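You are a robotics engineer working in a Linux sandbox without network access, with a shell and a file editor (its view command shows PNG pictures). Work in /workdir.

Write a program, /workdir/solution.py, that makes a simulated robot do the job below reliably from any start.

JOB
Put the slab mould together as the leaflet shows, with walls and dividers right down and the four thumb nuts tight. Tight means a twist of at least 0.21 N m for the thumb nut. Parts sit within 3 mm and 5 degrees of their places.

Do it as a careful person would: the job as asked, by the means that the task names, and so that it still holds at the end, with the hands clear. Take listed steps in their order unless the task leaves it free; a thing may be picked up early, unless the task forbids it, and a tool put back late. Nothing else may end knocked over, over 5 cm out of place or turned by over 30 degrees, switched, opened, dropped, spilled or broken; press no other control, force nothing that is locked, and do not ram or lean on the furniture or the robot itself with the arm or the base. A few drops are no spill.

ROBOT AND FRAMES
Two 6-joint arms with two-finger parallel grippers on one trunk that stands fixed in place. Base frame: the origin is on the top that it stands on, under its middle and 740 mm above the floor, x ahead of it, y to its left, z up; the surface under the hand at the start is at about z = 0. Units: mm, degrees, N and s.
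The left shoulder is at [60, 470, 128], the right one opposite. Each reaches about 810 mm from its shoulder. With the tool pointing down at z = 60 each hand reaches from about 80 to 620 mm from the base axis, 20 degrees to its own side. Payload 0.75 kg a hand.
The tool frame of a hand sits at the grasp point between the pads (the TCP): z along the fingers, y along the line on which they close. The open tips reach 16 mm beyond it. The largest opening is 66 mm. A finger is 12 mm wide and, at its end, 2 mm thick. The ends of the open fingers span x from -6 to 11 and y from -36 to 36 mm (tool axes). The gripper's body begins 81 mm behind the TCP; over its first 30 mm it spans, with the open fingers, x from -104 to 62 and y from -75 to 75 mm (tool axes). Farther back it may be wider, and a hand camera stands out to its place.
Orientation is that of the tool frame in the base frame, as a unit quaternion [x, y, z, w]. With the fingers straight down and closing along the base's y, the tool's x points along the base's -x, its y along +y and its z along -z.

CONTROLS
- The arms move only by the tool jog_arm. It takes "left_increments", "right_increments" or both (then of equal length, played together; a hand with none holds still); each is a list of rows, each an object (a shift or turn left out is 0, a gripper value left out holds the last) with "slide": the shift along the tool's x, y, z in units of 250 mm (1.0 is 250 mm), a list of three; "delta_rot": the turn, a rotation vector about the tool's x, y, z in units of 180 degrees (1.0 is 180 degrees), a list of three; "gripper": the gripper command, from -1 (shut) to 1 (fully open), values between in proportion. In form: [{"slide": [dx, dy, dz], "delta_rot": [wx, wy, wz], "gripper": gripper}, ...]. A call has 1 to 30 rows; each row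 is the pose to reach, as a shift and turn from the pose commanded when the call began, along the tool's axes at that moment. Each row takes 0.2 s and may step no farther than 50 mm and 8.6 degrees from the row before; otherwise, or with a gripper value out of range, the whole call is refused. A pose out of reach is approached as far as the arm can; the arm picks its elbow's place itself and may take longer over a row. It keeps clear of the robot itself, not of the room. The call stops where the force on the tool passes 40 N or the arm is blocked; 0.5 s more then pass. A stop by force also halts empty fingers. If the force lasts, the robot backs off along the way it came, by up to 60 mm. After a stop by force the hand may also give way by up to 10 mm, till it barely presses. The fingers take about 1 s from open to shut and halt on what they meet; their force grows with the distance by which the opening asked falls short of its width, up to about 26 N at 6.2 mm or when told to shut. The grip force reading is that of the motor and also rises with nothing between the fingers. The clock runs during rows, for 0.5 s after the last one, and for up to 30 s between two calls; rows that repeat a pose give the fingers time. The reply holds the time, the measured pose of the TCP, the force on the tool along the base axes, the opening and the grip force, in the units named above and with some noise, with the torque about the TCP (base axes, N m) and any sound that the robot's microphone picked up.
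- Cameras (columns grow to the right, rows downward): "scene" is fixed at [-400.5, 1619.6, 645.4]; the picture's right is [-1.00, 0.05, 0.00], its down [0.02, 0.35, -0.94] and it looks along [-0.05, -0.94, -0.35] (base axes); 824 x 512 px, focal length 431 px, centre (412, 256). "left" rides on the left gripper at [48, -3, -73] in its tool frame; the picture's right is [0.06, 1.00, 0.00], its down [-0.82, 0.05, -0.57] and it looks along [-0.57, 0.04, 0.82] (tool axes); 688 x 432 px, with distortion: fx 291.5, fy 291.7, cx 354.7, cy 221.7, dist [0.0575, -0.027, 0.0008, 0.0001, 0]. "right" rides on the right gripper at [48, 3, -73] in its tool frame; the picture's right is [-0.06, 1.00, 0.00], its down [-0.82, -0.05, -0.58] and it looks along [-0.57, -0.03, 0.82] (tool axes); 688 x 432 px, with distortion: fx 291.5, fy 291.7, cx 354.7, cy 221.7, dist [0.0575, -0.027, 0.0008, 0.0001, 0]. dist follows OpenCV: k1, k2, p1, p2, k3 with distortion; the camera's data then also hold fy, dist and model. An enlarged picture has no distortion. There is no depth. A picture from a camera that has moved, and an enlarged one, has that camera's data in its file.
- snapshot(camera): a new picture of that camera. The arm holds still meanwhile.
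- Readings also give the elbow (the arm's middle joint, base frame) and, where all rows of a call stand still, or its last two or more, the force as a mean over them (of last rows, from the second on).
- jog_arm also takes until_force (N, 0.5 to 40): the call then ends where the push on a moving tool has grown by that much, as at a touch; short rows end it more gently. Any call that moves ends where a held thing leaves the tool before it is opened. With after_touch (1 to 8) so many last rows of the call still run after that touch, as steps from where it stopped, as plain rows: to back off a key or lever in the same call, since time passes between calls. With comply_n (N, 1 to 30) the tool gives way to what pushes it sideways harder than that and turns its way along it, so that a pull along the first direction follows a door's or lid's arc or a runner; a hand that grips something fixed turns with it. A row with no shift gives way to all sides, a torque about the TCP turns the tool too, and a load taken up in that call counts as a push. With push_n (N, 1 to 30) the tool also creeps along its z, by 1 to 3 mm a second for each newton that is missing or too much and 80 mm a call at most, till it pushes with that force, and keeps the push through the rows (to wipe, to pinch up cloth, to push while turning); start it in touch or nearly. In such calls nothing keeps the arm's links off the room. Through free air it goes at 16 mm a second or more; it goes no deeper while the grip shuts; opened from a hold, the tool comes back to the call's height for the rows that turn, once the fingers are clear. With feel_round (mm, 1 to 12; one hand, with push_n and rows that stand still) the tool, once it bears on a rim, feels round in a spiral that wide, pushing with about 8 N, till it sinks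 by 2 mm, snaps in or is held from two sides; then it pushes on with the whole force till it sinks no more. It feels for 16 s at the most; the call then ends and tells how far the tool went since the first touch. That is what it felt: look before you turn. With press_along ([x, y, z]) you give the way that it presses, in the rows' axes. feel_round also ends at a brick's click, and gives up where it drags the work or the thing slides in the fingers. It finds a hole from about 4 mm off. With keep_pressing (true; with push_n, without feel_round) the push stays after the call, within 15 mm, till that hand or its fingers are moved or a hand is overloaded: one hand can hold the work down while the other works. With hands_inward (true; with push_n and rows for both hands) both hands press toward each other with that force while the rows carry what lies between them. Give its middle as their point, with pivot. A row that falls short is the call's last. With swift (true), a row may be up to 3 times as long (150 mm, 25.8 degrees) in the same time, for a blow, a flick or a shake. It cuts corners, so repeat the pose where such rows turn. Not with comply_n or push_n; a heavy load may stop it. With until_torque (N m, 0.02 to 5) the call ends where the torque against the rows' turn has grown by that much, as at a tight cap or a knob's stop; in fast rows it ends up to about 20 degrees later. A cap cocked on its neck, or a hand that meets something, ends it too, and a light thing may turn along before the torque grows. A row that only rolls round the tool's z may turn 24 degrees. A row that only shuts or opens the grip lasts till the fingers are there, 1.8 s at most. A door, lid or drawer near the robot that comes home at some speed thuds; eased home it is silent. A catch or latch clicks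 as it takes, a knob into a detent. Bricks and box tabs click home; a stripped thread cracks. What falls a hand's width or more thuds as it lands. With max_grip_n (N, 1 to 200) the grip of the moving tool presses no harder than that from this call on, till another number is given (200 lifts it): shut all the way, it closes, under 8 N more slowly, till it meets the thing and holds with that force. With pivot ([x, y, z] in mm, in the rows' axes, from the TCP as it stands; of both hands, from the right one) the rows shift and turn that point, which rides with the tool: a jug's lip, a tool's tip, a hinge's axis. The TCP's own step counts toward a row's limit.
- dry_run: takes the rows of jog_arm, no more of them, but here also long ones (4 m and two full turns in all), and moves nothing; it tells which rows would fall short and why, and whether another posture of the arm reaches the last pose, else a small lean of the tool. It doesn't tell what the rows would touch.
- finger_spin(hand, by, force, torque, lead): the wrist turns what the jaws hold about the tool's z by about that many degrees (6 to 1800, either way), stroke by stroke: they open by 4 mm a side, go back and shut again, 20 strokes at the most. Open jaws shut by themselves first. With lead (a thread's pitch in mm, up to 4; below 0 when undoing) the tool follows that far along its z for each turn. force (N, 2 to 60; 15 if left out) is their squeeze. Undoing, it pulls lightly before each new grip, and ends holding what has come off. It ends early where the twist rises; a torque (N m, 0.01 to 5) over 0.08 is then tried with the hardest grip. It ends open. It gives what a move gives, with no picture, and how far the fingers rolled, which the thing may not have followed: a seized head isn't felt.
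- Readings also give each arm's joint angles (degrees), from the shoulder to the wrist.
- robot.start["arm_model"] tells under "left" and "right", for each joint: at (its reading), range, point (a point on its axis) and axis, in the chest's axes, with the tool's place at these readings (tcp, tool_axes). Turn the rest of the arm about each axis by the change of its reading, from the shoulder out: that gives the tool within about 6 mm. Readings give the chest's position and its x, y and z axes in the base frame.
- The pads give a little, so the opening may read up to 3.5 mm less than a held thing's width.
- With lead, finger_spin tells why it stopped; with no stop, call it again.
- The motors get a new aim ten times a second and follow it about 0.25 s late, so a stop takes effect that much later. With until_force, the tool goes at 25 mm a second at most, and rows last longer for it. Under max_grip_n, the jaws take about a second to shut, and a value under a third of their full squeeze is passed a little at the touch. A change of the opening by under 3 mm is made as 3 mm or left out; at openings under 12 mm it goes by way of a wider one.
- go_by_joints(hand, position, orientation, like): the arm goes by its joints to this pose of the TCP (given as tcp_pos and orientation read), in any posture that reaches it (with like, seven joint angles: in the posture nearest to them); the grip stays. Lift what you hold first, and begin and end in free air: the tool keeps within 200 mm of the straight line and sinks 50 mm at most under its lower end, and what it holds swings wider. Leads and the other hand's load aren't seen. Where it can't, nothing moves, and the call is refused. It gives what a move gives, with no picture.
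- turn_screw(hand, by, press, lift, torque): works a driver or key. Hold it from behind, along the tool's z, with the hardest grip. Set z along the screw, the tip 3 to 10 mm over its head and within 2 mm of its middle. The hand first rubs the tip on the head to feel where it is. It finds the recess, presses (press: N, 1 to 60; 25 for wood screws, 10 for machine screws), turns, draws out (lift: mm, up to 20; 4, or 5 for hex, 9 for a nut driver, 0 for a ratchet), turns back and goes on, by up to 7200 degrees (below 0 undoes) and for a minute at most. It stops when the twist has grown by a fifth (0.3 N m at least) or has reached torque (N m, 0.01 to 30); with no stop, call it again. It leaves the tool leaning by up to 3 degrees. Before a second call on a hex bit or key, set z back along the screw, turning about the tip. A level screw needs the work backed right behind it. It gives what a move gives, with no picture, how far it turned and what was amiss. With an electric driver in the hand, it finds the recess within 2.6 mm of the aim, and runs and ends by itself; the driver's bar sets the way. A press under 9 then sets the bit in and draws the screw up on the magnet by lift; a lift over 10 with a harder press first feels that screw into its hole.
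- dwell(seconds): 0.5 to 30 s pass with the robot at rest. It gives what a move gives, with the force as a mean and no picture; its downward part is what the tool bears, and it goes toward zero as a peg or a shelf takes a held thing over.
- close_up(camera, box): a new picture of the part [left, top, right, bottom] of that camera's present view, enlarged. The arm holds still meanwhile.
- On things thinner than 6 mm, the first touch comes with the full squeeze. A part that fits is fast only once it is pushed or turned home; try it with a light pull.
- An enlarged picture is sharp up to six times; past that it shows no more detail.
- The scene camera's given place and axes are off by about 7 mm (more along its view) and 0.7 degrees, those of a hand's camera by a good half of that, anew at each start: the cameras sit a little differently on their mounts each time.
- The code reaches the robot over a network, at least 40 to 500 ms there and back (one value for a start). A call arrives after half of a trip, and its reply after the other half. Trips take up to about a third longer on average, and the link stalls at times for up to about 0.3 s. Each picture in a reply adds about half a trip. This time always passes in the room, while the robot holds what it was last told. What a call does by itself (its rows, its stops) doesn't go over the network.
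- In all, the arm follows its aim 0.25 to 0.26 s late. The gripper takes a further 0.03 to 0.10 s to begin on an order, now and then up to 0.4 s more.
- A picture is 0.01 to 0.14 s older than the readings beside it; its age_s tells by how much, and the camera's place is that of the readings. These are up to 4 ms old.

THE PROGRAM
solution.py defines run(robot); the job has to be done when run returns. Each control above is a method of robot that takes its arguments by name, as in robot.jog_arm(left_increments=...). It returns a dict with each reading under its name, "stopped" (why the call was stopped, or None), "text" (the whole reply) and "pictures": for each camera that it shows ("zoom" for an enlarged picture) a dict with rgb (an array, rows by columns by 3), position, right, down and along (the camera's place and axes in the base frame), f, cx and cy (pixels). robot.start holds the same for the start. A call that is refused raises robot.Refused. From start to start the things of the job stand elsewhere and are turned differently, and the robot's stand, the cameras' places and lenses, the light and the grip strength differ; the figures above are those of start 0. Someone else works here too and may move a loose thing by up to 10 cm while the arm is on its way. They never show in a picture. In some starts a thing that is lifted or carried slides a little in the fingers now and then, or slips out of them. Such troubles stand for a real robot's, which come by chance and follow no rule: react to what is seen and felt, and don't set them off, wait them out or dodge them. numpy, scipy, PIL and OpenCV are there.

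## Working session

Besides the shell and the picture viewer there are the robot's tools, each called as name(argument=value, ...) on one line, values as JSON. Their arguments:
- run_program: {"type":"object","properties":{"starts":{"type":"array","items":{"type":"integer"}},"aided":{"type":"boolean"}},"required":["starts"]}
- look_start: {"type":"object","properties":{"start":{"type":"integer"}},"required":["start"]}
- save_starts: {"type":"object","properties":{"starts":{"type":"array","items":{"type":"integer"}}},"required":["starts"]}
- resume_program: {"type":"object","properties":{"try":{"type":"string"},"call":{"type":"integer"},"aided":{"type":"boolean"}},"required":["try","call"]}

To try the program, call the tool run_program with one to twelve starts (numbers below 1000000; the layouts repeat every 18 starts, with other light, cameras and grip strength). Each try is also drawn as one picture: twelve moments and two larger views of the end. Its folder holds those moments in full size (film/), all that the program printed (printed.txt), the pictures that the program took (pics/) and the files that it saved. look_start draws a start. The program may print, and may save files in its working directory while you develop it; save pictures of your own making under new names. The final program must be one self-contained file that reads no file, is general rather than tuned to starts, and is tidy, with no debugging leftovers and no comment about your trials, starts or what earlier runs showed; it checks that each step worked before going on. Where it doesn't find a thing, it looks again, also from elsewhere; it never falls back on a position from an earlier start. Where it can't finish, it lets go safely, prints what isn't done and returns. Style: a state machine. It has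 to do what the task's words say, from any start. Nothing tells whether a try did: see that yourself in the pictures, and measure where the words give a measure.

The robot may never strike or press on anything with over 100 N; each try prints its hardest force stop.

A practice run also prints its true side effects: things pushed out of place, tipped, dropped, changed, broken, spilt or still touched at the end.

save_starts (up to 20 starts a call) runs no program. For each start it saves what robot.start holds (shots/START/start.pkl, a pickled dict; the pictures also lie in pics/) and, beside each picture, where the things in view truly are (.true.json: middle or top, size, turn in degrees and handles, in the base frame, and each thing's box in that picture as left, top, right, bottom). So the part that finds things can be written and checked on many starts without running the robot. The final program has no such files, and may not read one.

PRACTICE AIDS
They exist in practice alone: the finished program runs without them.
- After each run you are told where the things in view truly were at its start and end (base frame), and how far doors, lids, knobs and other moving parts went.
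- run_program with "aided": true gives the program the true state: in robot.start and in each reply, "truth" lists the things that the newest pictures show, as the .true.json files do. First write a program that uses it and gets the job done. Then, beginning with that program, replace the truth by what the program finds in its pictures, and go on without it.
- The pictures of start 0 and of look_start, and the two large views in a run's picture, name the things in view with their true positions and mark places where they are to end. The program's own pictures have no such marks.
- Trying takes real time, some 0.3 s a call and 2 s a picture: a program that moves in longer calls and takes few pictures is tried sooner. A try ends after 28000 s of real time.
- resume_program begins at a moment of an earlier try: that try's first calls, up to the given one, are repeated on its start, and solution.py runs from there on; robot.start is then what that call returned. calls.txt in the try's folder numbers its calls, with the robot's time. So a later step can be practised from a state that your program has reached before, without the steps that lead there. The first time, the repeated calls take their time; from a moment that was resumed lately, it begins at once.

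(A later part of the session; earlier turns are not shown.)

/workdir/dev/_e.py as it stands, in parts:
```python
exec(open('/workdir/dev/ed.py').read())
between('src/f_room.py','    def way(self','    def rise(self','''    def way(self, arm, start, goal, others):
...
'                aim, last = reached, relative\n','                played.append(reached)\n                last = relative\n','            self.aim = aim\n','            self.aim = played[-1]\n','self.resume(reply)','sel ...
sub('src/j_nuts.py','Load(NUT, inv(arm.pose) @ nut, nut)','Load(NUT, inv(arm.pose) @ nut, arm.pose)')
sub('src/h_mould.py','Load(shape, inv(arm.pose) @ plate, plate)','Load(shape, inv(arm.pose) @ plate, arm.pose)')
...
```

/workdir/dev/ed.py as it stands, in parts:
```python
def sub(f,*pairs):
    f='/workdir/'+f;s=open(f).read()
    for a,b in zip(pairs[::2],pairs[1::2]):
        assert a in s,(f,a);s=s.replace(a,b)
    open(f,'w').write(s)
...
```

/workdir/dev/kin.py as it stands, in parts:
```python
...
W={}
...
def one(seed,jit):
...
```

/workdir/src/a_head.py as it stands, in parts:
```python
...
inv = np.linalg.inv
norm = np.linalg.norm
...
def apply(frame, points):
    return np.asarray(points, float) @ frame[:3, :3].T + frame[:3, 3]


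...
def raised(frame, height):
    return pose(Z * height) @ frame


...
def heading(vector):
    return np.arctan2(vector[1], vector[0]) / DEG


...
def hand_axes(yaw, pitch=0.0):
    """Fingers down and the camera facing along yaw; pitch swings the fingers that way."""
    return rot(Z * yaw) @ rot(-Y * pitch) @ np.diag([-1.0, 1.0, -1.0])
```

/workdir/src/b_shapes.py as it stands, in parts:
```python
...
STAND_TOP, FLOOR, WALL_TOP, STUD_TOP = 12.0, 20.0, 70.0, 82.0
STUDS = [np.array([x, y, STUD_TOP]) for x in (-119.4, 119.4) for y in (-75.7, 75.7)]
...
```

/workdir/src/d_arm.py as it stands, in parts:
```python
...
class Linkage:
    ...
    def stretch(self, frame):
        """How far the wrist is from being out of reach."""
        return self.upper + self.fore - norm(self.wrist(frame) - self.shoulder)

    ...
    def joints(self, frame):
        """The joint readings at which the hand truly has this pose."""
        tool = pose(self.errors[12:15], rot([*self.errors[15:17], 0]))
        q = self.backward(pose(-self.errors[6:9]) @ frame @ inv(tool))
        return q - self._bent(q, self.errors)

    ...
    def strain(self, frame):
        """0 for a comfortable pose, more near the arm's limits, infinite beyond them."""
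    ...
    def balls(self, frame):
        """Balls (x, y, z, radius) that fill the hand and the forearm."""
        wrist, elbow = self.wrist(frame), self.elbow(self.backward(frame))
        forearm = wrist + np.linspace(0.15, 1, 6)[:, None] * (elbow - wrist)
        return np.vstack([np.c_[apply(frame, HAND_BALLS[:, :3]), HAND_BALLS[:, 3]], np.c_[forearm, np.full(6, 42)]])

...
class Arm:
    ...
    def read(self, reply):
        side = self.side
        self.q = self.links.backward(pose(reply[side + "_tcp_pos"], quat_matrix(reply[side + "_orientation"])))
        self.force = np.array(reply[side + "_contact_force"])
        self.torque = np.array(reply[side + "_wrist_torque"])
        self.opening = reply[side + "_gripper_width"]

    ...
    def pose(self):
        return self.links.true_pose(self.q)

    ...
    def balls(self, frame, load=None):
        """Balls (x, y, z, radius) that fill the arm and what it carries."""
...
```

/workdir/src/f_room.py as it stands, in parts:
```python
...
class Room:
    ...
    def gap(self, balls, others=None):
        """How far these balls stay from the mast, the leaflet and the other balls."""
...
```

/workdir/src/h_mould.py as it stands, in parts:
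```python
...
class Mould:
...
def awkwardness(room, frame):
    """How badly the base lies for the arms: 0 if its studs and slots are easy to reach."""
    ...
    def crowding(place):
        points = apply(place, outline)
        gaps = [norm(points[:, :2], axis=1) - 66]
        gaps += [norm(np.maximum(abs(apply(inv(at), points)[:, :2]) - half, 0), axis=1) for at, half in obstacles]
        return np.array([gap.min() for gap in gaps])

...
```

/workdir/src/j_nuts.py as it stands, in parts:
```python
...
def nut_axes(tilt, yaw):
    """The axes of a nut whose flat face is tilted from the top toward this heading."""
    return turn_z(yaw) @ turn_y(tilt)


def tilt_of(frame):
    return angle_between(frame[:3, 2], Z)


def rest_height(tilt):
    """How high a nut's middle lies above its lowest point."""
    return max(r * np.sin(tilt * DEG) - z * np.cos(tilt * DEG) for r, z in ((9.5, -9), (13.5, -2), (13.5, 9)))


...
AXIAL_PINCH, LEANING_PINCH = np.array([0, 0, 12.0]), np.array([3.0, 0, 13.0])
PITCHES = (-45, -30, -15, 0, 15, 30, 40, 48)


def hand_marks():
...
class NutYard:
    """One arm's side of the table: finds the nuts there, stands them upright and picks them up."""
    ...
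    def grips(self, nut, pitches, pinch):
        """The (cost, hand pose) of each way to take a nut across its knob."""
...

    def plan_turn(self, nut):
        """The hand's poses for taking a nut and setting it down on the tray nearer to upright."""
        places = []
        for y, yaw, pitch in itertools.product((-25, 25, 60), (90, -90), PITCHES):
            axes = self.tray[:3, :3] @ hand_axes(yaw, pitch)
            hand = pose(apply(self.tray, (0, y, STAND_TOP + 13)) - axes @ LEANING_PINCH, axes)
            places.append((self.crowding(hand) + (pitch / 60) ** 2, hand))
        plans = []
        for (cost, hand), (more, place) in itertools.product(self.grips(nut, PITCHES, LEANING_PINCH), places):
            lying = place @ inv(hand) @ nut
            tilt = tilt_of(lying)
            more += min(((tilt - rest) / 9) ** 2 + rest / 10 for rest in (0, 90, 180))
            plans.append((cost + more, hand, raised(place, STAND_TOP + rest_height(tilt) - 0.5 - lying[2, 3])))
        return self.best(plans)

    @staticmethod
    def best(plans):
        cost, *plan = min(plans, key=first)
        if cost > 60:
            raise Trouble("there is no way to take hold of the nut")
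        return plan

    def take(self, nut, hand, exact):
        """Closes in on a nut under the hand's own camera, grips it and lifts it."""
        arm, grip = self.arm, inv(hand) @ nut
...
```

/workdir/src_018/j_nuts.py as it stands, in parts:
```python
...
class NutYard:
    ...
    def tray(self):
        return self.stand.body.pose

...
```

```bash
cd /workdir; cat src/h_mould.py src/i_place.py
```

```text
# ---------------------------------------------------------------------------- the mould

@dataclass(eq=False)
class Slot:
    """A part's place in the mould's frame; entries are the levels at which its foot meets something."""
    shape: Shape
    pose: np.ndarray
    entries: tuple
    half_span: float

    def ends(self, frame=None):
        """The two points of the part's foot that have to find their grooves or studs."""
        foot = [(s * self.half_span, 0, -self.shape.size[2] / 2) for s in (-1, 1)]
        return apply(self.pose if frame is None else frame, foot)


def slot_pair(shape, x, y, yaw, entries, half_span):
    height = FLOOR + shape.size[2] / 2
    return [Slot(shape, flat_pose(s * x, s * y, height, yaw + 90 - 90 * s), entries, half_span) for s in (1, -1)]


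PLATE_STEPS = (slot_pair(SIDE_WALL, 0, 75.7, 180, (STUD_TOP,), 119.4),
               slot_pair(END_WALL, 103.7, 0, 90, (WALL_TOP,), 71),
               slot_pair(LONG_DIVIDER, 0, 23, 0, (WALL_TOP,), 101),
               slot_pair(SHORT_DIVIDER, 33, 0, 90, (STUD_TOP, WALL_TOP), 71))
NUT_SLOTS = [Slot(NUT, pose((x, y, WALL_TOP + 9)), (STUD_TOP,), 0) for x, y, _ in STUDS]
HALF_TURN = flat_pose(0, 0, 0, 180)


class MouldMoved(Lost):
    """The mould is not where it was."""


class Mould:
    """The base and the parts on it; their poses are kept in the base's own frame."""

    def __init__(self, frame):
        self.pose, self.base, self.parts = frame, Body(np.eye(4), BASE), {}

    @property
    def bodies(self):
        return [self.base, *self.parts.values()]

    def target(self, slot):
        """Where a part has to go, given how the walls that take it really stand."""
        ends = slot.ends()
        for end in ends:
            for other, body in self.parts.items():
                local = apply(inv(other.pose), end + 45 * Z)
                if other.shape in (SIDE_WALL, END_WALL) and other is not slot and all(abs(local) < other.shape.size / 2):
                    end[:2] = apply(body.pose, local)[:2]
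        if not slot.half_span:
            return slot.pose
        return flat_pose(*ends.mean(axis=0)[:2], slot.pose[2, 3], heading(ends[1] - ends[0]))

    def register(self, view, blockers=(), slack=9.0):
        """Takes a view into the mould's frame by the mould's edges; the mould's own pose follows."""
        reckoned, best = view.pose, (0, None)
        for reach in (slack, 3 * slack):
            view.pose = inv(self.pose) @ reckoned
            spread = spread_of(view.pose, (reach / 3, reach / 3, 1), (0.3, 0.3, reach / 9), about=np.zeros(3))
            fit = Fit([view], self.bodies, {view: spread + spread_of(view.pose, 1, 0.2)}, blockers)
            fit.run(min(view.span(np.zeros(3), reach), 70))
            best = max(best, (fit.support(*self.bodies, least=40), view.pose), key=first)
            if best[0] > 0.8:
                break
        if best[0] < CONFIRMED - 0.1:
            view.pose = reckoned
            raise MouldMoved("the mould is not where it was")
        view.pose = best[1]
        seen = reckoned @ inv(view.pose)
        if norm(difference(seen, self.pose)[[0, 1, 5]] * (1, 1, 2.5)) > 5:
            self.pose = flattened(seen)

    def relocate(self, view, blockers=()):
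        """Registers a view, and takes the mould's pose as the arm that took the view sees it."""
        reckoned = view.pose
        self.register(view, blockers)
        self.pose = flattened(reckoned @ inv(view.pose))

    def sight(self, room, arm, point):
        """Relocates the mould by a look at it near one of its points."""
        target = apply(self.pose, point * (0.7, 0.7, 0) + 40 * Z)
        room.face(arm, target, heading(target - arm.links.shoulder), 62, 270, off_axis=17)
        self.relocate(arm.look())

    def drag(self, room, arm, stud, shift):
        """Draws the bare base over the table by a stud."""
        self.sight(room, arm, stud)
        pinch = apply(self.pose, stud - 40 * Z)
        hands = [pose(pinch - axes @ PINCH, axes) for axes in (hand_axes(heading(shift) + s) for s in (90, -90))]
        hand = min(hands, key=lambda frame: arm.links.strain(frame) + max(20 - room.gap(arm.links.balls(frame)), 0))
        room.travel(arm, hand, 40)
        try:
            arm.grip(0)
            if not 2 < arm.opening < 9:
                raise MouldMoved("the stud is not between the fingers")
            arm.line(pose(shift + 4 * unit(shift)) @ hand, step=5, free=False)
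            arm.relax()
        finally:
            arm.grip(40)
        self.pose = dragged(self.pose, stud, (arm.pose - hand)[:3, 3] * (1, 1, 0))
        self.sight(room, arm, stud)

    def search(self, room, arm):
        whole = Body(self.pose)
        whole.parts = [(body.parts[0][0], body.pose) for body in self.bodies]
        self.pose = search_for(room, arm, whole, [base_probe()])

    def measure(self, views, part, spread, reach, blockers=()):
        """Fits a part to views that are in the mould's frame; gives the share of its edges they confirm."""
        others = [body for body in self.bodies if body is not part]
        expected = part.pose
        reach = min(max(view.span(expected[:3, 3], reach) for view in views), 80)
        Fit(views, [part], {part: spread}, [*others, *blockers]).run(max(reach, 8))
        free = {view: spread_of(view.pose, 1.5, 0.3) for view in views}
        free.update({body: spread_of(body.pose, (0.3, 0.3, 0.03), (0.1, 0.1, 0.15)) for body in others[1:]})
        seats = {body: body.seat for body in others[1:]}
        fit = Fit(views, [*others, part], {**free, part: spread}, blockers, {**seats, part: expected})
        return fit.refine((2.0, 1.5, 1.0)).support(part)

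    def add(self, slot, part):
        """Takes a part as seated, as near to its measured pose as the play of its fit allows."""
        yaw = heading(part.pose[:3, 0])
        if slot.half_span:
            yaw += 0.7 * wrap(heading(slot.pose[:3, 0]) - yaw, 180)
        shift = np.clip(part.pose[:2, 3] - slot.pose[:2, 3], -1, 1) / 2
        part.pose = part.seat = flat_pose(*slot.pose[:2, 3] + shift, slot.pose[2, 3], yaw)
        self.parts[slot] = part


def watch_poses(room, holder, mould, slot, hands):
    """Two poses, well apart, from which the other hand sees a slot past the holder's hand."""
    watcher = holder.partner
    others = np.vstack([holder.balls(hand) for hand in hands])
    entry = slot.entries[0]
    marks = [(x + dx, y + dy, z) for x, y, _ in slot.ends() for dx in (-14, 14) for dy in (-14, 14)
             for z in (entry - 45, entry - 10, entry + 5, entry + 30)]
    marks = apply(mould.pose, marks)
    blockers = [holder.blocker(hand) for hand in hands]
    distances = (270, 320, 370) if slot.half_span else (210, 280)
    middle, choices = marks.mean(axis=0), []
    for yaw, elevation in itertools.product(range(0, 360, 15), (32, 42, 52)):
        options = []
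        for off_axis in (13, 21):
            for strain, frame in room.viewpoints(watcher, middle, yaw, elevation, distances, off_axis, others):
                lens = watcher.lens_at(frame)
                seen = lens.shows(lens.project(marks), 8) & ~hidden(marks, lens.pose[:3, 3], blockers)
                sight = middle - lens.pose[:3, 3]
                cost = 0.3 * strain + 14 * (1 - seen.mean()) + norm(sight) / 130 + (frame[0, 3] < 60)
                options.append((cost, sight, watcher.links.joints(frame), frame))
        choices += sorted(options, key=first)[:1]
    reachable = (choice for choice in sorted(choices, key=first) if room.way(watcher, watcher.park, choice[3], others))
    choices = list(itertools.islice(reachable, 24))
    if not choices:
        raise Trouble(f"the {watcher.side} hand has no place to watch from")

    def pair_cost(pair):
        costs, sights, joints, _ = zip(*pair)
        return sum(costs) + (max(65 - angle_between(*sights), 0) / 15) ** 2 + abs(joints[0] - joints[1]).max() / 150

    pairs = sorted(itertools.combinations_with_replacement(choices, 2), key=pair_cost)
    for (*_, near), (*_, far) in pairs[:40]:
        way = room.way(watcher, near, far, others)
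        if way and len(way) < 30 and room.way(watcher, far, near, others):
            return [near, far]
    return [choices[0][3]] * 2


def plate_grips(shape):
    """The ways to pinch a plate at its upper edge, each with its cost; light ones also off their middle."""
    aside = {END_WALL: 42, LONG_DIVIDER: 14, SHORT_DIVIDER: 46}.get(shape, 0)
    for yaw, pitch, x in itertools.product((0, 180), (0, 10, -10, 20, -18, 32), {0, aside, -aside}):
        axes = hand_axes(yaw, pitch)
        pinch = turn_z(yaw) @ (x + pitch / 10, 0, shape.size[2] / 2 - (13 if pitch < 25 else 9))
        yield (pitch / 14) ** 2 + abs(x) / 8, inv(pose(pinch - axes @ PINCH, axes))


def reach_cost(room, arm, frame, load):
    """How hard it is for an arm to hold a load at this pose of the load, and high above it."""
    hand = frame @ inv(load.grip)
    cost = arm.links.strain(hand)
    if np.isfinite(cost):
        cost += arm.links.strain(room.aloft(arm, hand, load))
        cost += max(15 - room.gap(arm.links.balls(hand)), 0) ** 2 / 10
    return cost


def plan_plate(room, arm, source, slot, mould, turns=None):
    """The cheapest (cost, load, turn of the plate in its slot) for taking a plate from source to slot."""
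    plans = [(np.inf, None, None)]
    turns = turns or [np.eye(4)] + [HALF_TURN] * (slot.shape in (LONG_DIVIDER, SHORT_DIVIDER))
    for cost, grip in plate_grips(slot.shape):
        load = Load(slot.shape, grip)
        cost += reach_cost(room, arm, source, load)
        for turn in turns:
            plans.append((cost + reach_cost(room, arm, mould.pose @ slot.pose @ turn, load), load, turn))
    return min(plans, key=first)


def pinch_plate(arm, shape, plate, grip):
    """Brings the fingers down on both sides of an upright plate and shuts them."""
    hand, opening = plate @ inv(grip), shape.size[1] + 20
    arm.line(raised(hand, 28), step=5, opening=opening)
    if arm.line(hand, step=5, free=False, until_force=TOUCH):
        arm.grip(0)
    if not arm.holds(shape):
        arm.grip(opening)
        raise Lost(f"the {shape.name} is not between the fingers")
    arm.load = Load(shape, inv(arm.pose) @ plate, arm.pose)


def stud_cost(arm, stud):
    return max(norm(stud[:2] - arm.links.shoulder[:2]) - 535, 0) ** 2 / 100


def awkwardness(room, frame):
    """How badly the base lies for the arms: 0 if its studs and slots are easy to reach."""
    studs = apply(frame, STUDS)
    left, right = (np.array([stud_cost(arm, stud) for stud in studs]) for arm in room.arms)
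    reach = right.sum() + np.sort(left - right)[:2].sum()
    mast = np.sum(np.maximum(150 - norm(studs[:, :2], axis=1), 0) ** 2) / 200
    middle = sum(max(norm(frame[:2, 3] - arm.links.shoulder[:2]) - 570, 0) ** 2 / 200 for arm in room.arms)
    return reach + mast + middle


def dragged(frame, stud, shift):
    """Where the base comes to lie when it is dragged by one stud."""
    for _ in range(4):
        lever = frame[:3, :3] @ (stud * (1, 1, 0))
        turn = np.cross(lever, shift / 4) / (lever @ lever + 90 ** 2)
        frame = nudged(frame, np.r_[shift / 4 - np.cross(turn, lever), turn / DEG])
    return frame


def plan_drag(room, frame, origin, obstacles):
    """The (arm, stud, shift) that brings the base best within reach, or None if it lies well enough."""
    best = (awkwardness(room, frame) - 2.5, None)
    outline = np.array([(x, y, 0) for x in np.linspace(-140, 140, 9) for y in np.linspace(-95, 95, 7)])

    def crowding(place):
        points = apply(place, outline)
        gaps = [norm(points[:, :2], axis=1) - 66]
        gaps += [norm(np.maximum(abs(apply(inv(at), points)[:, :2]) - half, 0), axis=1) for at, half in obstacles]
        return np.array([gap.min() for gap in gaps])

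    least_gaps = np.minimum(crowding(frame) - 1, 15)
    for stud, length, way in itertools.product(STUDS, (15, 25, 35, 45, 55), range(0, 360, 20)):
        shift = turn_z(way) @ X * length
        after, start = dragged(frame, stud, shift), apply(frame, stud)
        moved = difference(after, origin)
        cost = awkwardness(room, after) + length / 30
        if cost < best[0] and norm(moved[:3]) < 39 and abs(moved[5]) < 18 and np.all(crowding(after) >= least_gaps):
            arm = min(room.arms, key=lambda arm: norm(start[:2] - arm.links.shoulder[:2]))
            if stud_cost(arm, start) + stud_cost(arm, start + shift) < 2 and norm(start[:2]) > 110:
                best = (cost, (arm, stud, shift))
    return best[1]


# ---------------------------------------------------------------------------- setting a part in

OUTWARD = {SIDE_WALL: 0.5, END_WALL: 0.4}


class Placement:
    """One hand sets a part into its slot while the other hand watches."""

    least_support = CONFIRMED - 0.04

    def __init__(self, room, mould, arm, slot, turn):
        self.room, self.mould, self.arm, self.slot, self.turn = room, mould, arm, slot, turn
        self.watcher, self.part, self.stations = arm.partner, Body(slot.pose, slot.shape), None
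        self.half_height, self.lever, self.measured = slot.shape.size[2] / 2, max(slot.half_span, 8), False

    @property
    def foot(self):
        """The middle of the part's foot in the tool frame."""
        return apply(self.arm.load.grip, -Z * self.half_height)

    def hand_for(self, level, outward=0.0):
        """The hand's pose that holds the part over its place with its foot at this level."""
        goal = at_height(self.mould.target(self.slot), level + self.half_height) @ pose(-Y * outward)
        return self.mould.pose @ goal @ self.turn @ inv(self.arm.load.grip)

    def miss(self):
        """Per end of the part: how far it is along and across its place, and its level."""
        target = self.mould.target(self.slot)
        ends = self.slot.ends(self.part.pose @ self.turn)
        return np.c_[((ends - self.slot.ends(target)) @ target[:3, :3])[:, :2], ends[:, 2]]

    def plan_watch(self):
        hands = [self.hand_for(level) for level in (self.slot.entries[0] + 8, self.slot.pose[2, 3] - self.half_height)]
        hands.append(self.room.aloft(self.arm, hands[0]))
        self.stations = watch_poses(self.room, self.arm, self.mould, self.slot, hands)

    def views(self, count):
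        """Pictures from the watcher's two stations (or the one where it is), in the mould's frame."""
        views = []
        if not self.stations:
            self.stations = watch_poses(self.room, self.arm, self.mould, self.slot, [self.arm.pose])
        for index in range(count):
            if index:
                self.stations.reverse()
            if norm(difference(self.watcher.pose, self.stations[0])) > 15:
                self.room.travel(self.watcher, self.stations[0])
            self.expect()
            corners = self.slot.shape.corners(10)
            points = [apply(self.part.pose, corners), apply(self.slot.pose, corners + np.sign(corners) * (8, 40, 0))]
            views.append(self.watcher.look(apply(self.mould.pose, np.vstack(points)), most=3.5))
            self.mould.register(views[-1], [self.part, self.hand()])
        self.expect()
        return views

    def expect(self):
        if self.arm.load:
            self.part.pose = inv(self.mould.pose) @ self.arm.pose @ self.arm.load.grip

    def hand(self):
        return self.arm.blocker(inv(self.mould.pose) @ self.arm.pose)

    def locate(self, count):
        """Fits the part to fresh views, ever farther from where it is expected; tells whether it was seen."""
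        views, expected = self.views(count), self.part.pose
        pinch = apply(inv(self.mould.pose) @ self.arm.pose, PINCH) if self.arm.load else expected[:3, 3]
        across = 1.5 if count > 1 or not self.measured else 0.4
        for slide, swing in ((2, 1), (5, 4), (10, 12)):
            spread = spread_of(expected, (slide, across, slide), (across / 2, swing, across / 2), pinch, expected[:3, :3])
            self.support = self.mould.measure(views, self.part, spread, 3 * slide + 2 * swing, [self.hand()])
            if self.support > self.least_support:
                return True
            self.part.pose = expected
        return False

    def observe(self, count):
        """Measures where the part is in the mould, and by that how it lies in the fingers."""
        arm, shape = self.arm, self.slot.shape
        if arm.load and not arm.holds(shape):
            raise Slipped(f"the {shape.name} is no longer between the fingers")
        if not self.locate(count) and not self.locate(2):
            raise Lost(f"the {shape.name} is not seen where it should be")
        self.measured = True
        if arm.load:
            arm.load.grip = inv(arm.pose) @ self.mould.pose @ self.part.pose
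        return self.miss()

    def bring(self):
        """Carries the part over its place and measures it there."""
        self.plan_watch()
        try:
            self.room.travel(self.watcher, self.stations[0], FULL_OPENING)
        except Blocked:
            self.room.travel(self.watcher, self.watcher.park, FULL_OPENING)
        self.room.travel(self.arm, self.room.aloft(self.arm, self.hand_for(self.slot.entries[0] + 12)))
        self.observe(1)

    def aim(self):
        """Holds the part a little above its entry, measures it from two sides and lines it up."""
        arm, level = self.arm, self.slot.entries[0]
        for attempt in range(3):
            hover = arm.before_dip(self.hand_for(level), self.foot, 9)
            way = difference(hover @ pose(self.foot), arm.pose @ pose(self.foot))
            if attempt and norm(way[:2]) < 3 and -5 < way[2] < 3.5 and norm(way[3:5]) < 1.2:
                break
            arm.line(*([raised(arm.pose, way[2])] if way[2] > 4 else []), hover, step=5)
            arm.relax()
            self.observe(2)
        arm.steer(self.hand_for(level), self.foot, self.lever)

    def sink(self, level):
        """Presses the part lightly past this level, wiggling it if it catches; tells whether both ends went in."""
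        arm = self.arm
        for depth, radius in ((6, 0), (7, 1.5), (8, 2.5)):
            arm.line(self.hand_for(level - depth), step=2.5, free=False)
            if radius:
                arm.wiggle(apply(arm.pose, self.foot), radius, self.lever)
            if self.observe(1)[:, 2].max() < level - 3:
                return True
        return False

    def enter(self):
        """Lowers the part into its grooves or onto its studs; tells whether it went in."""
        self.arm.dip(self.hand_for(self.slot.entries[0] - 2), self.foot)
        return all(self.sink(level) for level in self.slot.entries)

    def lower(self):
        """Makes sure that both ends follow, then lowers the part to the floor; tells whether it is down."""
        arm, outward = self.arm, OUTWARD.get(self.slot.shape, 0)
        if not self.sink(self.slot.entries[-1] - 7):
            return False
        for push, slack in ((1.5, 1.2), (4, 2), (5, 2.5), (8, 3)):
            arm.line(self.hand_for(FLOOR - push, outward), step=5, free=False, until_force=TOUCH)
            if push > 4:
                arm.wiggle(apply(arm.pose, self.foot), 1.0, self.lever)
            if self.observe(1)[:, 2].max() < FLOOR + slack:
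                return True
        return False

    def over_slot(self):
        """Whether the part was last seen right over or in its place."""
        return self.measured and abs(self.miss()[:, :2]).max() < 8

    def let_go(self):
        """Opens the fingers and draws the hand up."""
        arm = self.arm
        arm.grip(self.slot.shape.size[1] + 16)
        arm.load, self.part.pose = None, self.mould.target(self.slot) @ self.turn
        arm.line(self.room.aloft(arm, raised(arm.pose, 25)))

    def seated(self):
        """Measures the part that stands by itself; tells whether it is in its place and right down."""
        miss = self.observe(2)
        return abs(miss[:, :2]).max() < 2.8 and abs(miss[:, 2].mean() - FLOOR) < 1.5 and miss[:, 2].max() < FLOOR + 2.5
```

```bash
cd /workdir; cat dev/layouts.py; cat dev/off.py; cat > /tmp/l3.py <<'EOF'
import sys
sys.argv=['x']
src=open('/workdir/dev/kin.py').read().split("if __name__=='__main__':\n    for seed")[0]
exec(src)
_p=NutYard.plan_turn
def pt(self,nut):
    h,p=_p(self,nut)
    print(self.arm.side,'nut in tray',apply(inv(self.tray),nut[:3,3]).round(),'tilt %.0f'%tilt_of(nut),'head %.0f'%heading((inv(self.tray)@nut)[:3,2]),'->tilt %.0f'%tilt_of(p@inv(h)@nut),apply(inv(self.tray),p[:3,3]).round(),'cost %.1f %.1f'%(self.crowding(h),self.crowding(p)))
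    if W['turns']==8:
        for y,yaw in itertools.product((-25,25,60),(90,-90)):
            print(y,yaw,[round(self.crowding(pose(apply(self.tray,(0,y,25))-self.tray[:3,:3]@hand_axes(yaw,pt_)@LEANING_PINCH,self.tray[:3,:3]@hand_axes(yaw,pt_))),1) for pt_ in PITCHES])
        print(self.tray[:3,3],heading(self.tray[:3,0]),self.mould.pose[:3,3],heading(self.mould.pose[:3,0]))
    return h,p
NutYard.plan_turn=pt
one(3,0)
EOF
python3 /tmp/l3.py
```

```text
import json,pickle
def layout(s):
    seen={}
    for c in ('scene','left','right'):
        for o in json.load(open(f'/workdir/shots/{s}/pics/000_{c}.true.json'))['things']:
            seen[(o['name'],tuple(o.get('centre',[0])))]=o
    return list(seen.values())
if __name__=='__main__':
  for s in range(18):
    out=[]
    for o in sorted(layout(s),key=lambda o:o['name']):
        n=''.join(w[0] for w in o['name'].split())
        if n in('ew','ld','sd','sw'): continue
        out.append(f"{n}{[int(v) for v in o['centre'][:3 if n=='tn' else 2]]}y{o.get('yaw','-')}"+(f"t{o['tilt']}" if o.get('tilt') else ''))
    print(s,' '.join(out).replace(', ',',').replace('.0',''))
exec(open('/workdir/dev/dv.py').read())
class R: Refused=KeyError
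def load_state(path):
    d=pickle.load(open(path,'rb'));r=R();r.start=d['start'];job=Job(r);slots=[s for p in PLATE_STEPS for s in p]+NUT_SLOTS;job.stands={}
    for a,e,(T,left) in zip(job.room.arms,d['arms'],d['stands']):
        a.aim,a.rest_lag,a.eye,a.links.errors=e['aim'],e['rest_lag'],e['eye'],e['errors'];job.stands[a]=Stand(T)
        for i,s in enumerate(PLATES):
            if i not in left: job.stands[a].give(s)
    job.room.leaflet,job.origin,job.mould=d['leaflet'],d['origin'],Mould(d['mould'])
    for i,T in d['parts'].items(): job.mould.parts[slots[i]]=Body(T,slots[i].shape)
    return job
def load_views(path):
    d=pickle.load(open(path,'rb'));vs=[]
    for e in d['views']:
        v=View.__new__(View);v.__dict__.update(e);v.image=e['image'].astype(np.float32);v.blind=np.unpackbits(e['blind'])[:v.size.prod()].reshape(v.size[::-1]);vs.append(v)
    return vs,d
left nut in tray [  78. -122.   14.] tilt 90 head -22 ->tilt 90 [ 0. 51. 35.] cost 0.1 0.2
left nut in tray [-0. 56. 26.] tilt 90 head 90 ->tilt 90 [ 0. 28. 38.] cost 0.0 0.0
left nut in tray [ 0. 21. 26.] tilt 90 head 90 ->tilt 90 [ 0. 28. 38.] cost 0.0 0.0
left nut in tray [ 0. 22. 26.] tilt 90 head 90 ->tilt 90 [ 0. 28. 38.] cost 0.0 0.0
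left nut in tray [ 0. 22. 26.] tilt 90 head 90 ->tilt 90 [ 0. 28. 38.] cost 0.0 0.0
left nut in tray [ 0. 22. 26.] tilt 90 head 90 ->tilt 90 [ 0. 28. 38.] cost 0.0 0.0
left nut in tray [ 0. 22. 26.] tilt 90 head 90 ->tilt 90 [ 0. 28. 38.] cost 0.0 0.0
left nut in tray [ 0. 22. 26.] tilt 90 head 90 ->tilt 90 [ 0. 28. 38.] cost 0.0 0.0
-25 90 [np.float64(98.1), np.float64(24.4), np.float64(0.0), np.float64(0.0), np.float64(0.2), np.float64(0.5), np.float64(0.6), np.float64(0.7)]
-25 -90 [np.float64(2.0), np.float64(0.5), np.float64(0.2), np.float64(0.0), np.float64(0.0), np.float64(0.0), np.float64(0.1), np.float64(16.5)]
25 90 [np.float64(498.8), np.float64(281.1), np.float64(34.9), np.float64(0.0), np.float64(0.0), np.float64(0.3), np.float64(0.7), np.float64(1.0)]
25 -90 [np.float64(1.3), np.float64(0.4), np.float64(0.0), np.float64(0.0), np.float64(0.0), np.float64(27.6), np.float64(74.6), np.float64(114.0)]
60 90 [np.float64(523.4), np.float64(281.1), np.float64(34.9), np.float64(0.0), np.float64(0.0), np.float64(0.2), np.float64(0.5), np.float64(0.8)]
60 -90 [np.float64(1.2), np.float64(0.2), np.float64(0.0), np.float64(3.9), np.float64(50.3), np.float64(189.1), np.float64(365.4), np.float64(411.5)]
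[281. 347.   0.] -178.00000000000003 [220.  65.   0.] -85.0
left nut in tray [ 0. 22. 26.] tilt 90 head 90 ->tilt 90 [ 0. 28. 38.] cost 0.0 0.0
left nut in tray [ 0. 22. 26.] tilt 90 head 90 ->tilt 90 [ 0. 28. 38.] cost 0.0 0.0
left nut in tray [ 0. 22. 26.] tilt 90 head 90 ->tilt 90 [ 0. 28. 38.] cost 0.0 0.0
left nut in tray [ 0. 22. 26.] tilt 90 head 90 ->tilt 90 [ 0. 28. 38.] cost 0.0 0.0
left nut in tray [ 0. 22. 26.] tilt 90 head 90 ->tilt 90 [ 0. 28. 38.] cost 0.0 0.0
left nut in tray [ 0. 22. 26.] tilt 90 head 90 ->tilt 90 [ 0. 28. 38.] cost 0.0 0.0
left nut in tray [ 0. 22. 26.] tilt 90 head 90 ->tilt 90 [ 0. 28. 38.] cost 0.0 0.0
left nut in tray [ 0. 22. 26.] tilt 90 head 90 ->tilt 90 [ 0. 28. 38.] cost 0.0 0.0
left nut in tray [ 0. 22. 26.] tilt 90 head 90 ->tilt 90 [ 0. 28. 38.] cost 0.0 0.0
3 L3 done 11 drag [0. 0. 0.] plate 1 nut 10 turns 17 sweep 300 gap  mould    9s
```

```bash
cd /workdir; cat dev/ed.py; python3 - <<'EOF'
exec(open('/workdir/dev/ed.py').read())
import re
s=open('src/j_nuts.py').read()
a=s.index('    def plan_turn(self, nut):');b=s.index('    @staticmethod\n    def best(plans):')
new='''    def tray_places(self):
        """The (cost, hand pose, level along the tray) of each way to set a nut down between the stand's blocks."""
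        for y, yaw, pitch in itertools.product(TRAY_SPOTS, (90, -90), PITCHES):
            axes = self.tray[:3, :3] @ hand_axes(yaw, pitch)
            hand = pose(apply(self.tray, (0, y, STAND_TOP + 13)) - axes @ LEANING_PINCH, axes)
            yield self.crowding(hand) + (pitch / 60) ** 2, hand, y

    def turns(self, nut, places):
        """Each pair of a grip and a place, with its cost and the nut's pose at the end."""
        for (cost, hand), (more, place, y) in itertools.product(self.grips(nut, PITCHES, LEANING_PINCH), places):
            yield cost + more, hand, place, y, place @ inv(hand) @ nut

    def plan_turn(self, nut):
        """The hand's poses for taking a nut and setting it down upright, or so that one more turn rights it."""
        places, sequels, plans = list(self.tray_places()), {}, []
        for y, facing in itertools.product(TRAY_SPOTS, (True, False)):
            sideways = self.tray @ pose((0, y, STAND_TOP + rest_height(90)), nut_axes(90, 90 if facing else -90))
            sequels[y, facing] = min(cost + (tilt_of(end) / 9) ** 2 for cost, *_, end in self.turns(sideways, places))
        for cost, hand, place, y, end in self.turns(nut, places):
            tilt, sequel = tilt_of(end), sequels[y, end[:3, 2] @ self.tray[:3, 1] > 0]
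            cost += min((tilt / 9) ** 2, ((tilt - 90) / 9) ** 2 + 8 + sequel, ((tilt - 180) / 9) ** 2 + 30)
            plans.append((cost, hand, raised(place, STAND_TOP + rest_height(tilt) - 0.5 - end[2, 3])))
        return self.best(plans)

'''
s=s[:a]+new+s[b:]
s=s.replace("PITCHES = (-45, -30, -15, 0, 15, 30, 40, 48)\n","PITCHES = (-45, -30, -15, 0, 15, 30, 40, 48)\nTRAY_SPOTS = (-25, 25, 60)\n")
s=s.replace('"""The (cost, hand pose, level along the tray) of each way to set a nut down between the stand\'s blocks."""','"""The (cost, hand pose, spot) of each way to set a nut down between the blocks of the stand."""')
open('src/j_nuts.py','w').write(s)
EOF
python3 /tmp/l3.py; (python3 dev/kin.py 18 54 1 > /tmp/k1.txt 2>&1 & python3 dev/kin.py 54 90 1 > /tmp/k2.txt 2>&1; wait); cat /tmp/k1.txt /tmp/k2.txt | cut -c1-330
```

```text
def sub(f,*pairs):
    f='/workdir/'+f;s=open(f).read()
    for a,b in zip(pairs[::2],pairs[1::2]):
        assert a in s,(f,a);s=s.replace(a,b)
    open(f,'w').write(s)
def between(f,a,b,new):
    f='/workdir/'+f;s=open(f).read();i=s.index(a);j=s.index(b,i) if b else len(s);open(f,'w').write(s[:i]+new+s[j:])
left nut in tray [  78. -122.   14.] tilt 90 head -22 ->tilt 90 [  0. -34.  35.] cost 0.1 0.5
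left nut in tray [ -0. -29.  26.] tilt 90 head 90 ->tilt 5 [ 0. 49. 32.] cost 0.1 1.2
3 L3 done 12 drag [0. 0. 0.] plate 1 nut 13 turns 2 sweep 300 gap  mould    8s
18 L0 done 12 drag [0. 0. 0.] plate 5 nut 13 turns 3 sweep 300 gap  mould    8s
Traceback (most recent call last):
  File "/workdir/dev/kin.py", line 63, in <module>
    for seed in range(int(sys.argv[1]),int(sys.argv[2])): one(seed,float(sys.argv[3]))
                                                          ~~~^^^^^^^^^^^^^^^^^^^^^^^^^
  File "/workdir/dev/kin.py", line 55, in one
    was=state;state=state()
                    ~~~~~^^
  File "/workdir/src/k_job.py", line 191, in find_nut
    self.nut = self.yard.search(self.hint)
               ~~~~~~~~~~~~~~~~^^^^^^^^^^^
  File "/workdir/dev/kin.py", line 24, in search
    n=W['nuts'][self.arm.side].pop();p,t=self.lookouts(hint)[0];self.room.face(self.arm,p,self.bearing(p)+t,64,300,off_axis=16);W['nut']=n;return self.examine(n[:3,3])
IndexError: pop from empty list
54 L0 done 12 drag [0. 0. 0.] plate 2 nut 13 turns 3 sweep 300 gap  mould    8s
Traceback (most recent call last):
  File "/workdir/dev/kin.py", line 63, in <module>
    for seed in range(int(sys.argv[1]),int(sys.argv[2])): one(seed,float(sys.argv[3]))
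                                                          ~~~^^^^^^^^^^^^^^^^^^^^^^^^^
  File "/workdir/dev/kin.py", line 55, in one
    was=state;state=state()
                    ~~~~~^^
  File "/workdir/src/k_job.py", line 191, in find_nut
    self.nut = self.yard.search(self.hint)
               ~~~~~~~~~~~~~~~~^^^^^^^^^^^
  File "/workdir/dev/kin.py", line 24, in search
    n=W['nuts'][self.arm.side].pop();p,t=self.lookouts(hint)[0];self.room.face(self.arm,p,self.bearing(p)+t,64,300,off_axis=16);W['nut']=n;return self.examine(n[:3,3])
IndexError: pop from empty list
```

```bash
cd /workdir; python3 - <<'EOF'
exec(open('/workdir/dev/ed.py').read())
sub('dev/kin.py',"    n=W['nuts'][self.arm.side].pop();","    if not W['nuts'][self.arm.side]: return None\n    n=W['nuts'][self.arm.side].pop();")
EOF
python3 dev/kin.py 19 20 1; python3 dev/kin.py 1 2 0; python3 dev/layouts.py
```

```text
The right hand finds no nut.
The right hand finds no nut.
19 L1 done 11 drag [-1. 29. 12.] plate 4 nut 0 turns 0 sweep 220 gap  mould   {'pick_nut thumb nut: the right hand has no room at the stud': 1} 6s
1 L1 done 12 drag [-9. 28.  8.] plate 1 nut 0 turns 0 sweep 230 gap  mould    6s
0 mb[304,51]y166 ps[330,-218]y-90 ps[326,375]y-96 sml[594,16]y-88 tn[226,464,9]y49t180 tn[296,-316,21]y90 tn[413,456,14]y82t90 tn[360,-330,21]y-160
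1 mb[291,17]y-28 ps[330,308]y-90 ps[334,-275]y-94 sml[592,57]y-90 tn[272,399,21]y146 tn[283,-385,21]y12 tn[364,406,21]y90 tn[361,-375,21]y86
2 mb[248,-26]y-173 ps[283,-281]y-90 ps[270,287]y-101 sml[542,-32]y-89 tn[249,-379,21]y90 tn[322,377,21]y79 tn[330,-378,21]y67
3 fc[261,-507]y- mb[220,65]y-85 ps[281,347]y-88 ps[274,-222]y-87 sml[520,136]y-95 tn[199,466,14]y-110t90 tn[282,448,21]y-151
4 mb[288,29]y-165 ps[330,-268]y-90 ps[334,306]y-93 sml[589,32]y-90 tn[315,439,14]y164t90 tn[296,-366,21]y90 tn[373,403,21]y87 tn[369,-382,21]y-172
5 mb[295,24]y149 ps[346,314]y-93 ps[332,-265]y-93 sml[578,102]y-90 tn[332,445,14]y-4t90 tn[316,-363,21]y158 tn[385,410,21]y87
6 mb[275,30]y-166 ps[333,-275]y-96 ps[325,315]y-105 sml[587,3]y-88 tn[317,419,21]y75 tn[287,-435,9]y144t180 tn[374,437,14]y164t90 tn[356,-376,21]y84
7 mb[250,19]y16 ps[280,-268]y-90 ps[250,293]y-83 sml[531,68]y-89 tn[244,375,21]y-156 tn[262,-371,21]y66 tn[312,412,14]y-83t90 tn[314,-366,21]y90
8 mb[276,23]y-163 ps[330,-268]y-90 ps[307,301]y-103 sml[595,-28]y-90 tn[272,415,21]y78 tn[372,379,21]y-45 tn[383,-373,21]y92
9 mb[292,-19]y-1 ps[328,-256]y-94 ps[318,308]y-92 sml[588,-7]y-90 tn[279,397,21]y-33 tn[287,-351,21]y86 tn[439,434,9]y168t180 tn[364,-348,21]y-2
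10 mb[314,116]y-99 ps[330,-168]y-90 ps[324,416]y-100 sml[593,213]y-90 tn[307,518,21]y80 tn[252,-269,14]y93t90 tn[375,523,21]y-20 tn[375,-279,21]y-92
11 mb[226,-1]y17 ps[270,307]y-98 ps[286,-273]y-80 sml[546,15]y-85 tn[304,429,13]y0t59 tn[270,-375,21]y100 tn[362,404,14]y82t90 tn[337,-363,21]y100
12 mb[255,-28]y-174 ps[334,295]y-89 ps[330,-268]y-90 sml[596,54]y-89 tn[318,377,21]y-93 tn[296,-366,21]y90 tn[367,394,21]y91 tn[333,-441,9]y106t180
13 mb[308,13]y-94 ps[335,-273]y-91 ps[324,298]y-94 sml[575,21]y-83 tn[300,442,14]y-179t90 tn[223,-368,9]y164t180 tn[365,394,21]y86 tn[368,-371,21]y89
14 mb[221,13]y-16 ps[280,-250]y-87 ps[277,291]y-87 sml[519,-9]y-94 tn[231,378,21]y20 tn[167,-388,9]y-142t180 tn[305,391,21]y93 tn[356,-359,13]y27t53
15 mb[254,18]y-100 ps[330,-268]y-90 ps[334,313]y-91 sml[575,69]y-92 tn[294,438,14]y20t66 tn[370,410,21]y89 tn[403,-403,14]y-99t90
16 mb[224,17]y-177 ps[274,306]y-84 ps[281,-269]y-94 sml[524,-66]y-91 tn[240,411,21]y145 tn[296,422,21]y-143 tn[332,-353,21]y171
17 mb[277,62]y157 ps[330,-218]y-90 ps[299,365]y-91 sml[574,17]y-93 tn[296,464,21]y-114 tn[293,-303,21]y-46 tn[349,493,13]y-13t50 tn[402,-302,11]y80t18
```

```bash
cd /workdir; cat > /tmp/l1.py <<'EOF'
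import sys
src=open('/workdir/dev/kin.py').read().split("if __name__=='__main__':\n    for seed")[0]
exec(src)
_r=roll_room
def roll_room(room,arm,point):
    try: return _r(room,arm,point)
    except Trouble:
        print(arm.side,point.round(),norm(point[:2]-arm.links.shoulder[:2]),W['job'].mould.pose[:3,3],heading(W['job'].mould.pose[:3,0]),W['job'].origin[:3,3],[round(norm(point[:2]-a.links.shoulder[:2])) for a in room.arms])
        h=pose(point,hand_axes(heading(point-arm.links.shoulder)));print(arm.links.stretch(h),arm.links.joints(h),arm.links.strain(h),room.gap(arm.links.balls(h)),room.leaflet[:3,3])
        print(apply(W['job'].mould.pose,STUDS).round(), awkwardness(room,W['job'].mould.pose), awkwardness(room,W['job'].origin))
        raise
one(19,1)
EOF
python3 /tmp/l1.py;  (python3 dev/kin.py 20 54 1 > /tmp/k1.txt 2>&1 & python3 dev/kin.py 55 90 1 > /tmp/k2.txt 2>&1; wait); cat /tmp/k1.txt /tmp/k2.txt | cut -c1-330
```

```text
right [426.  79.  99.] 660.0817112579109 [286.36  56.26   0.  ] -22.936952874575876 [287.82  27.22   0.  ] [535, 660]
-75.9186471639049 [ 56.94  65.02  11.75   1.71 106.27   0.9 ] inf 89.3434010958475 [496.  57.   0.]
[[147.  33.  82.]
 [206. 173.  82.]
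 [367. -60.  82.]
 [426.  79.  82.]] 0.041459986767875205 21.159317734081384
The right hand finds no nut.
The right hand finds no nut.
19 L1 done 11 drag [-1. 29. 12.] plate 4 nut 0 turns 0 sweep 220 gap  mould   {'pick_nut thumb nut: the right hand has no room at the stud': 1} 6s
20 L2 done 12 drag [0. 0. 0.] plate 0 nut 0 turns 0 sweep 190 gap  mould    7s
21 L3 done 12 drag [0. 0. 0.] plate 1 nut 3 turns 1 sweep 300 gap  mould    8s
22 L4 done 12 drag [0. 0. 0.] plate 1 nut 3 turns 1 sweep 300 gap  mould    7s
The right hand finds no nut.
The right hand finds no nut.
23 L5 done 11 drag [-26.  31.  13.] plate 3 nut 3 turns 1 sweep 210 gap  mould   {'pick_nut thumb nut: the right hand has no room at the stud': 1} 6s
24 L6 done 12 drag [ -9. -22.  -9.] plate 1 nut 13 turns 3 sweep 200 gap  mould    9s
25 L7 done 12 drag [0. 0. 0.] plate 0 nut 2 turns 1 sweep 180 gap  mould    8s
26 L8 done 12 drag [0. 0. 0.] plate 1 nut 0 turns 0 sweep 300 gap  mould    7s
27 L9 done 12 drag [-18.  26.   7.] plate 1 nut 13 turns 2 sweep 300 gap  mould    8s
28 L10 done 7 drag [-16.  -3.  -5.] plate 5 nut 0 turns 0 sweep 999 gap  mould (3, 'insert_plate side wall')  {'pick_plate short divider: the short divider or its place is out of reach': 9} 5s
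29 L11 done 12 drag [ 29.   7. -15.] plate 0 nut 3 turns 2 sweep 180 gap  mould    8s
30 L12 done 12 drag [0. 0. 0.] plate 0 nut 16 turns 2 sweep 190 gap  mould    8s
31 L13 done 12 drag [0. 0. 0.] plate 2 nut 14 turns 3 sweep 300 gap  mould    8s
32 L14 done 12 drag [ 36. -21.  12.] plate 0 nut 14 turns 3 sweep 180 gap  mould    8s
33 L15 done 12 drag [0. 0. 0.] plate 0 nut 3 turns 2 sweep 300 gap  mould    7s
34 L16 done 12 drag [ 38. -16.   8.] plate 0 nut 0 turns 0 sweep 190 gap  mould    7s
35 L17 done 12 drag [0. 0. 0.] plate 1 nut 1 turns 2 sweep 220 gap  mould    8s
36 L0 done 12 drag [-24. -15.  -2.] plate 0 nut 13 turns 3 sweep 220 gap  mould    9s
The right hand finds no nut.
The right hand finds no nut.
37 L1 done 11 drag [-26.  32.  13.] plate 1 nut 0 turns 0 sweep 200 gap  mould   {'pick_nut thumb nut: the right hand has no room at the stud': 1} 6s
38 L2 done 12 drag [26. 14. -8.] plate 1 nut 0 turns 0 sweep 300 gap  mould    7s
39 L3 done 12 drag [0. 0. 0.] plate 1 nut 3 turns 1 sweep 200 gap  mould    7s
The right hand finds no nut.
The right hand finds no nut.
40 L4 done 11 drag [-24. -15.  16.] plate 0 nut 3 turns 1 sweep 220 gap  mould   {'pick_nut thumb nut: the right hand has no room at the stud': 1} 6s
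The right hand finds no nut.
The right hand finds no nut.
41 L5 done 11 drag [-26.  31.  13.] plate 3 nut 3 turns 1 sweep 300 gap  mould   {'pick_nut thumb nut: the right hand has no room at the stud': 1} 6s
42 L6 done 12 drag [-33. -20. -13.] plate 0 nut 13 turns 3 sweep 190 gap  mould    8s
43 L7 done 12 drag [0. 0. 0.] plate 1 nut 2 turns 1 sweep 300 gap  mould    7s
44 L8 done 12 drag [  1. -11.  -8.] plate 1 nut 0 turns 0 sweep 210 gap  mould    7s
45 L9 done 12 drag [0. 0. 0.] plate 1 nut 13 turns 2 sweep 300 gap  mould    8s
46 L10 done 12 drag [  0. -20.  13.] plate 6 nut 3 turns 1 sweep 300 gap  mould    7s
47 L11 done 12 drag [ 19.   4. -10.] plate 0 nut 2 turns 2 sweep 200 gap  mould    8s
48 L12 done 12 drag [0. 0. 0.] plate 0 nut 14 turns 2 sweep 190 gap  mould    8s
49 L13 done 12 drag [0. 0. 0.] plate 1 nut 14 turns 3 sweep 300 gap  mould    8s
50 L14 done 12 drag [ 33. -17.  10.] plate 1 nut 14 turns 3 sweep 220 gap  mould    8s
51 L15 done 12 drag [0. 0. 0.] plate 1 nut 3 turns 2 sweep 300 gap  mould    7s
52 L16 done 12 drag [0. 0. 0.] plate 1 nut 1 turns 0 sweep 170 gap  mould    7s
53 L17 done 12 drag [0. 0. 0.] plate 2 nut 1 turns 2 sweep 230 gap  mould    7s
The right hand finds no nut.
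The right hand finds no nut.
55 L1 done 11 drag [-26.  17.  15.] plate 1 nut 0 turns 0 sweep 220 gap  mould   {'pick_nut thumb nut: the right hand has no room at the stud': 1} 6s
56 L2 done 12 drag [25. -1. -4.] plate 1 nut 0 turns 0 sweep 230 gap  mould    7s
57 L3 done 12 drag [0. 0. 0.] plate 1 nut 4 turns 1 sweep 300 gap  mould    7s
58 L4 done 12 drag [-14. -18.  -6.] plate 0 nut 3 turns 1 sweep 300 gap  mould    8s
The right hand finds no nut.
The right hand finds no nut.
59 L5 done 11 drag [-25.  31.  13.] plate 1 nut 3 turns 1 sweep 200 gap  mould   {'pick_nut thumb nut: the right hand has no room at the stud': 1} 6s
60 L6 done 12 drag [0. 0. 0.] plate 1 nut 13 turns 3 sweep 300 gap  mould    9s
61 L7 done 12 drag [ 12.  -8. -14.] plate 0 nut 2 turns 1 sweep 200 gap  mould    8s
62 L8 done 12 drag [ -1. -27. -16.] plate 1 nut 0 turns 0 sweep 300 gap  mould    7s
63 L9 done 12 drag [-22.  19.   0.] plate 1 nut 13 turns 2 sweep 220 gap  mould    8s
64 L10 done 7 drag [-31.  -7.  15.] plate 5 nut 0 turns 0 sweep 999 gap  mould   {'pick_plate short divider: the short divider or its place is out of reach': 9} 4s
65 L11 done 12 drag [33. 17. -9.] plate 0 nut 2 turns 2 sweep 190 gap  mould    8s
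66 L12 done 12 drag [0. 0. 0.] plate 0 nut 15 turns 2 sweep 300 gap  mould    8s
67 L13 done 12 drag [0. 0. 0.] plate 1 nut 14 turns 3 sweep 300 gap  mould    8s
68 L14 done 12 drag [ 35. -17.   9.] plate 1 nut 14 turns 3 sweep 210 gap  mould    9s
69 L15 done 12 drag [0. 0. 0.] plate 0 nut 5 turns 2 sweep 300 gap  mould    7s
70 L16 done 12 drag [ 33. -19.   3.] plate 1 nut 1 turns 0 sweep 210 gap  mould    7s
71 L17 done 12 drag [0. 0. 0.] plate 2 nut 1 turns 2 sweep 220 gap  mould    8s
72 L0 done 12 drag [-16.  10.   7.] plate 1 nut 13 turns 4 sweep 300 gap  mould    9s
The right hand finds no nut.
The right hand finds no nut.
73 L1 done 11 drag [-2. 34. 14.] plate 1 nut 0 turns 0 sweep 230 gap  mould   {'pick_nut thumb nut: the right hand has no room at the stud': 1} 7s
74 L2 done 12 drag [0. 0. 0.] plate 1 nut 0 turns 0 sweep 200 gap  mould    7s
75 L3 done 12 drag [0. 0. 0.] plate 1 nut 11 turns 2 sweep 300 gap  mould    8s
76 L4 done 12 drag [-14. -36. -13.] plate 1 nut 3 turns 1 sweep 300 gap  mould    7s
The right hand finds no nut.
The right hand finds no nut.
77 L5 done 11 drag [-25.  16.  15.] plate 1 nut 3 turns 1 sweep 220 gap  mould   {'pick_nut thumb nut: the right hand has no room at the stud': 1} 6s
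78 L6 done 12 drag [-18. -27.  -7.] plate 0 nut 13 turns 3 sweep 190 gap  mould    9s
79 L7 done 12 drag [ 11. -14. -17.] plate 1 nut 2 turns 1 sweep 220 gap  mould    7s
80 L8 done 12 drag [0. 0. 0.] plate 1 nut 0 turns 0 sweep 300 gap  mould    7s
81 L9 done 12 drag [0. 0. 0.] plate 1 nut 13 turns 2 sweep 300 gap  mould    8s
82 L10 done 7 drag [ -5. -17.  10.] plate 5 nut 0 turns 0 sweep 999 gap  mould   {'pick_plate short divider: the short divider or its place is out of reach': 9} 4s
83 L11 done 12 drag [ 36.  21. -13.] plate 0 nut 2 turns 2 sweep 190 gap  mould    8s
84 L12 done 12 drag [0. 0. 0.] plate 1 nut 14 turns 2 sweep 200 gap  mould    8s
85 L13 done 12 drag [0. 0. 0.] plate 1 nut 14 turns 3 sweep 300 gap  mould    8s
86 L14 done 12 drag [ 34. -17.   9.] plate 0 nut 14 turns 3 sweep 300 gap  mould    8s
87 L15 done 12 drag [0. 0. 0.] plate 0 nut 5 turns 2 sweep 300 gap  mould    7s
88 L16 done 12 drag [ 34. -11.  -5.] plate 0 nut 1 turns 0 sweep 190 gap  mould    7s
89 L17 done 12 drag [0. 0. 0.] plate 6 nut 1 turns 2 sweep 240 gap  mould    7s
```

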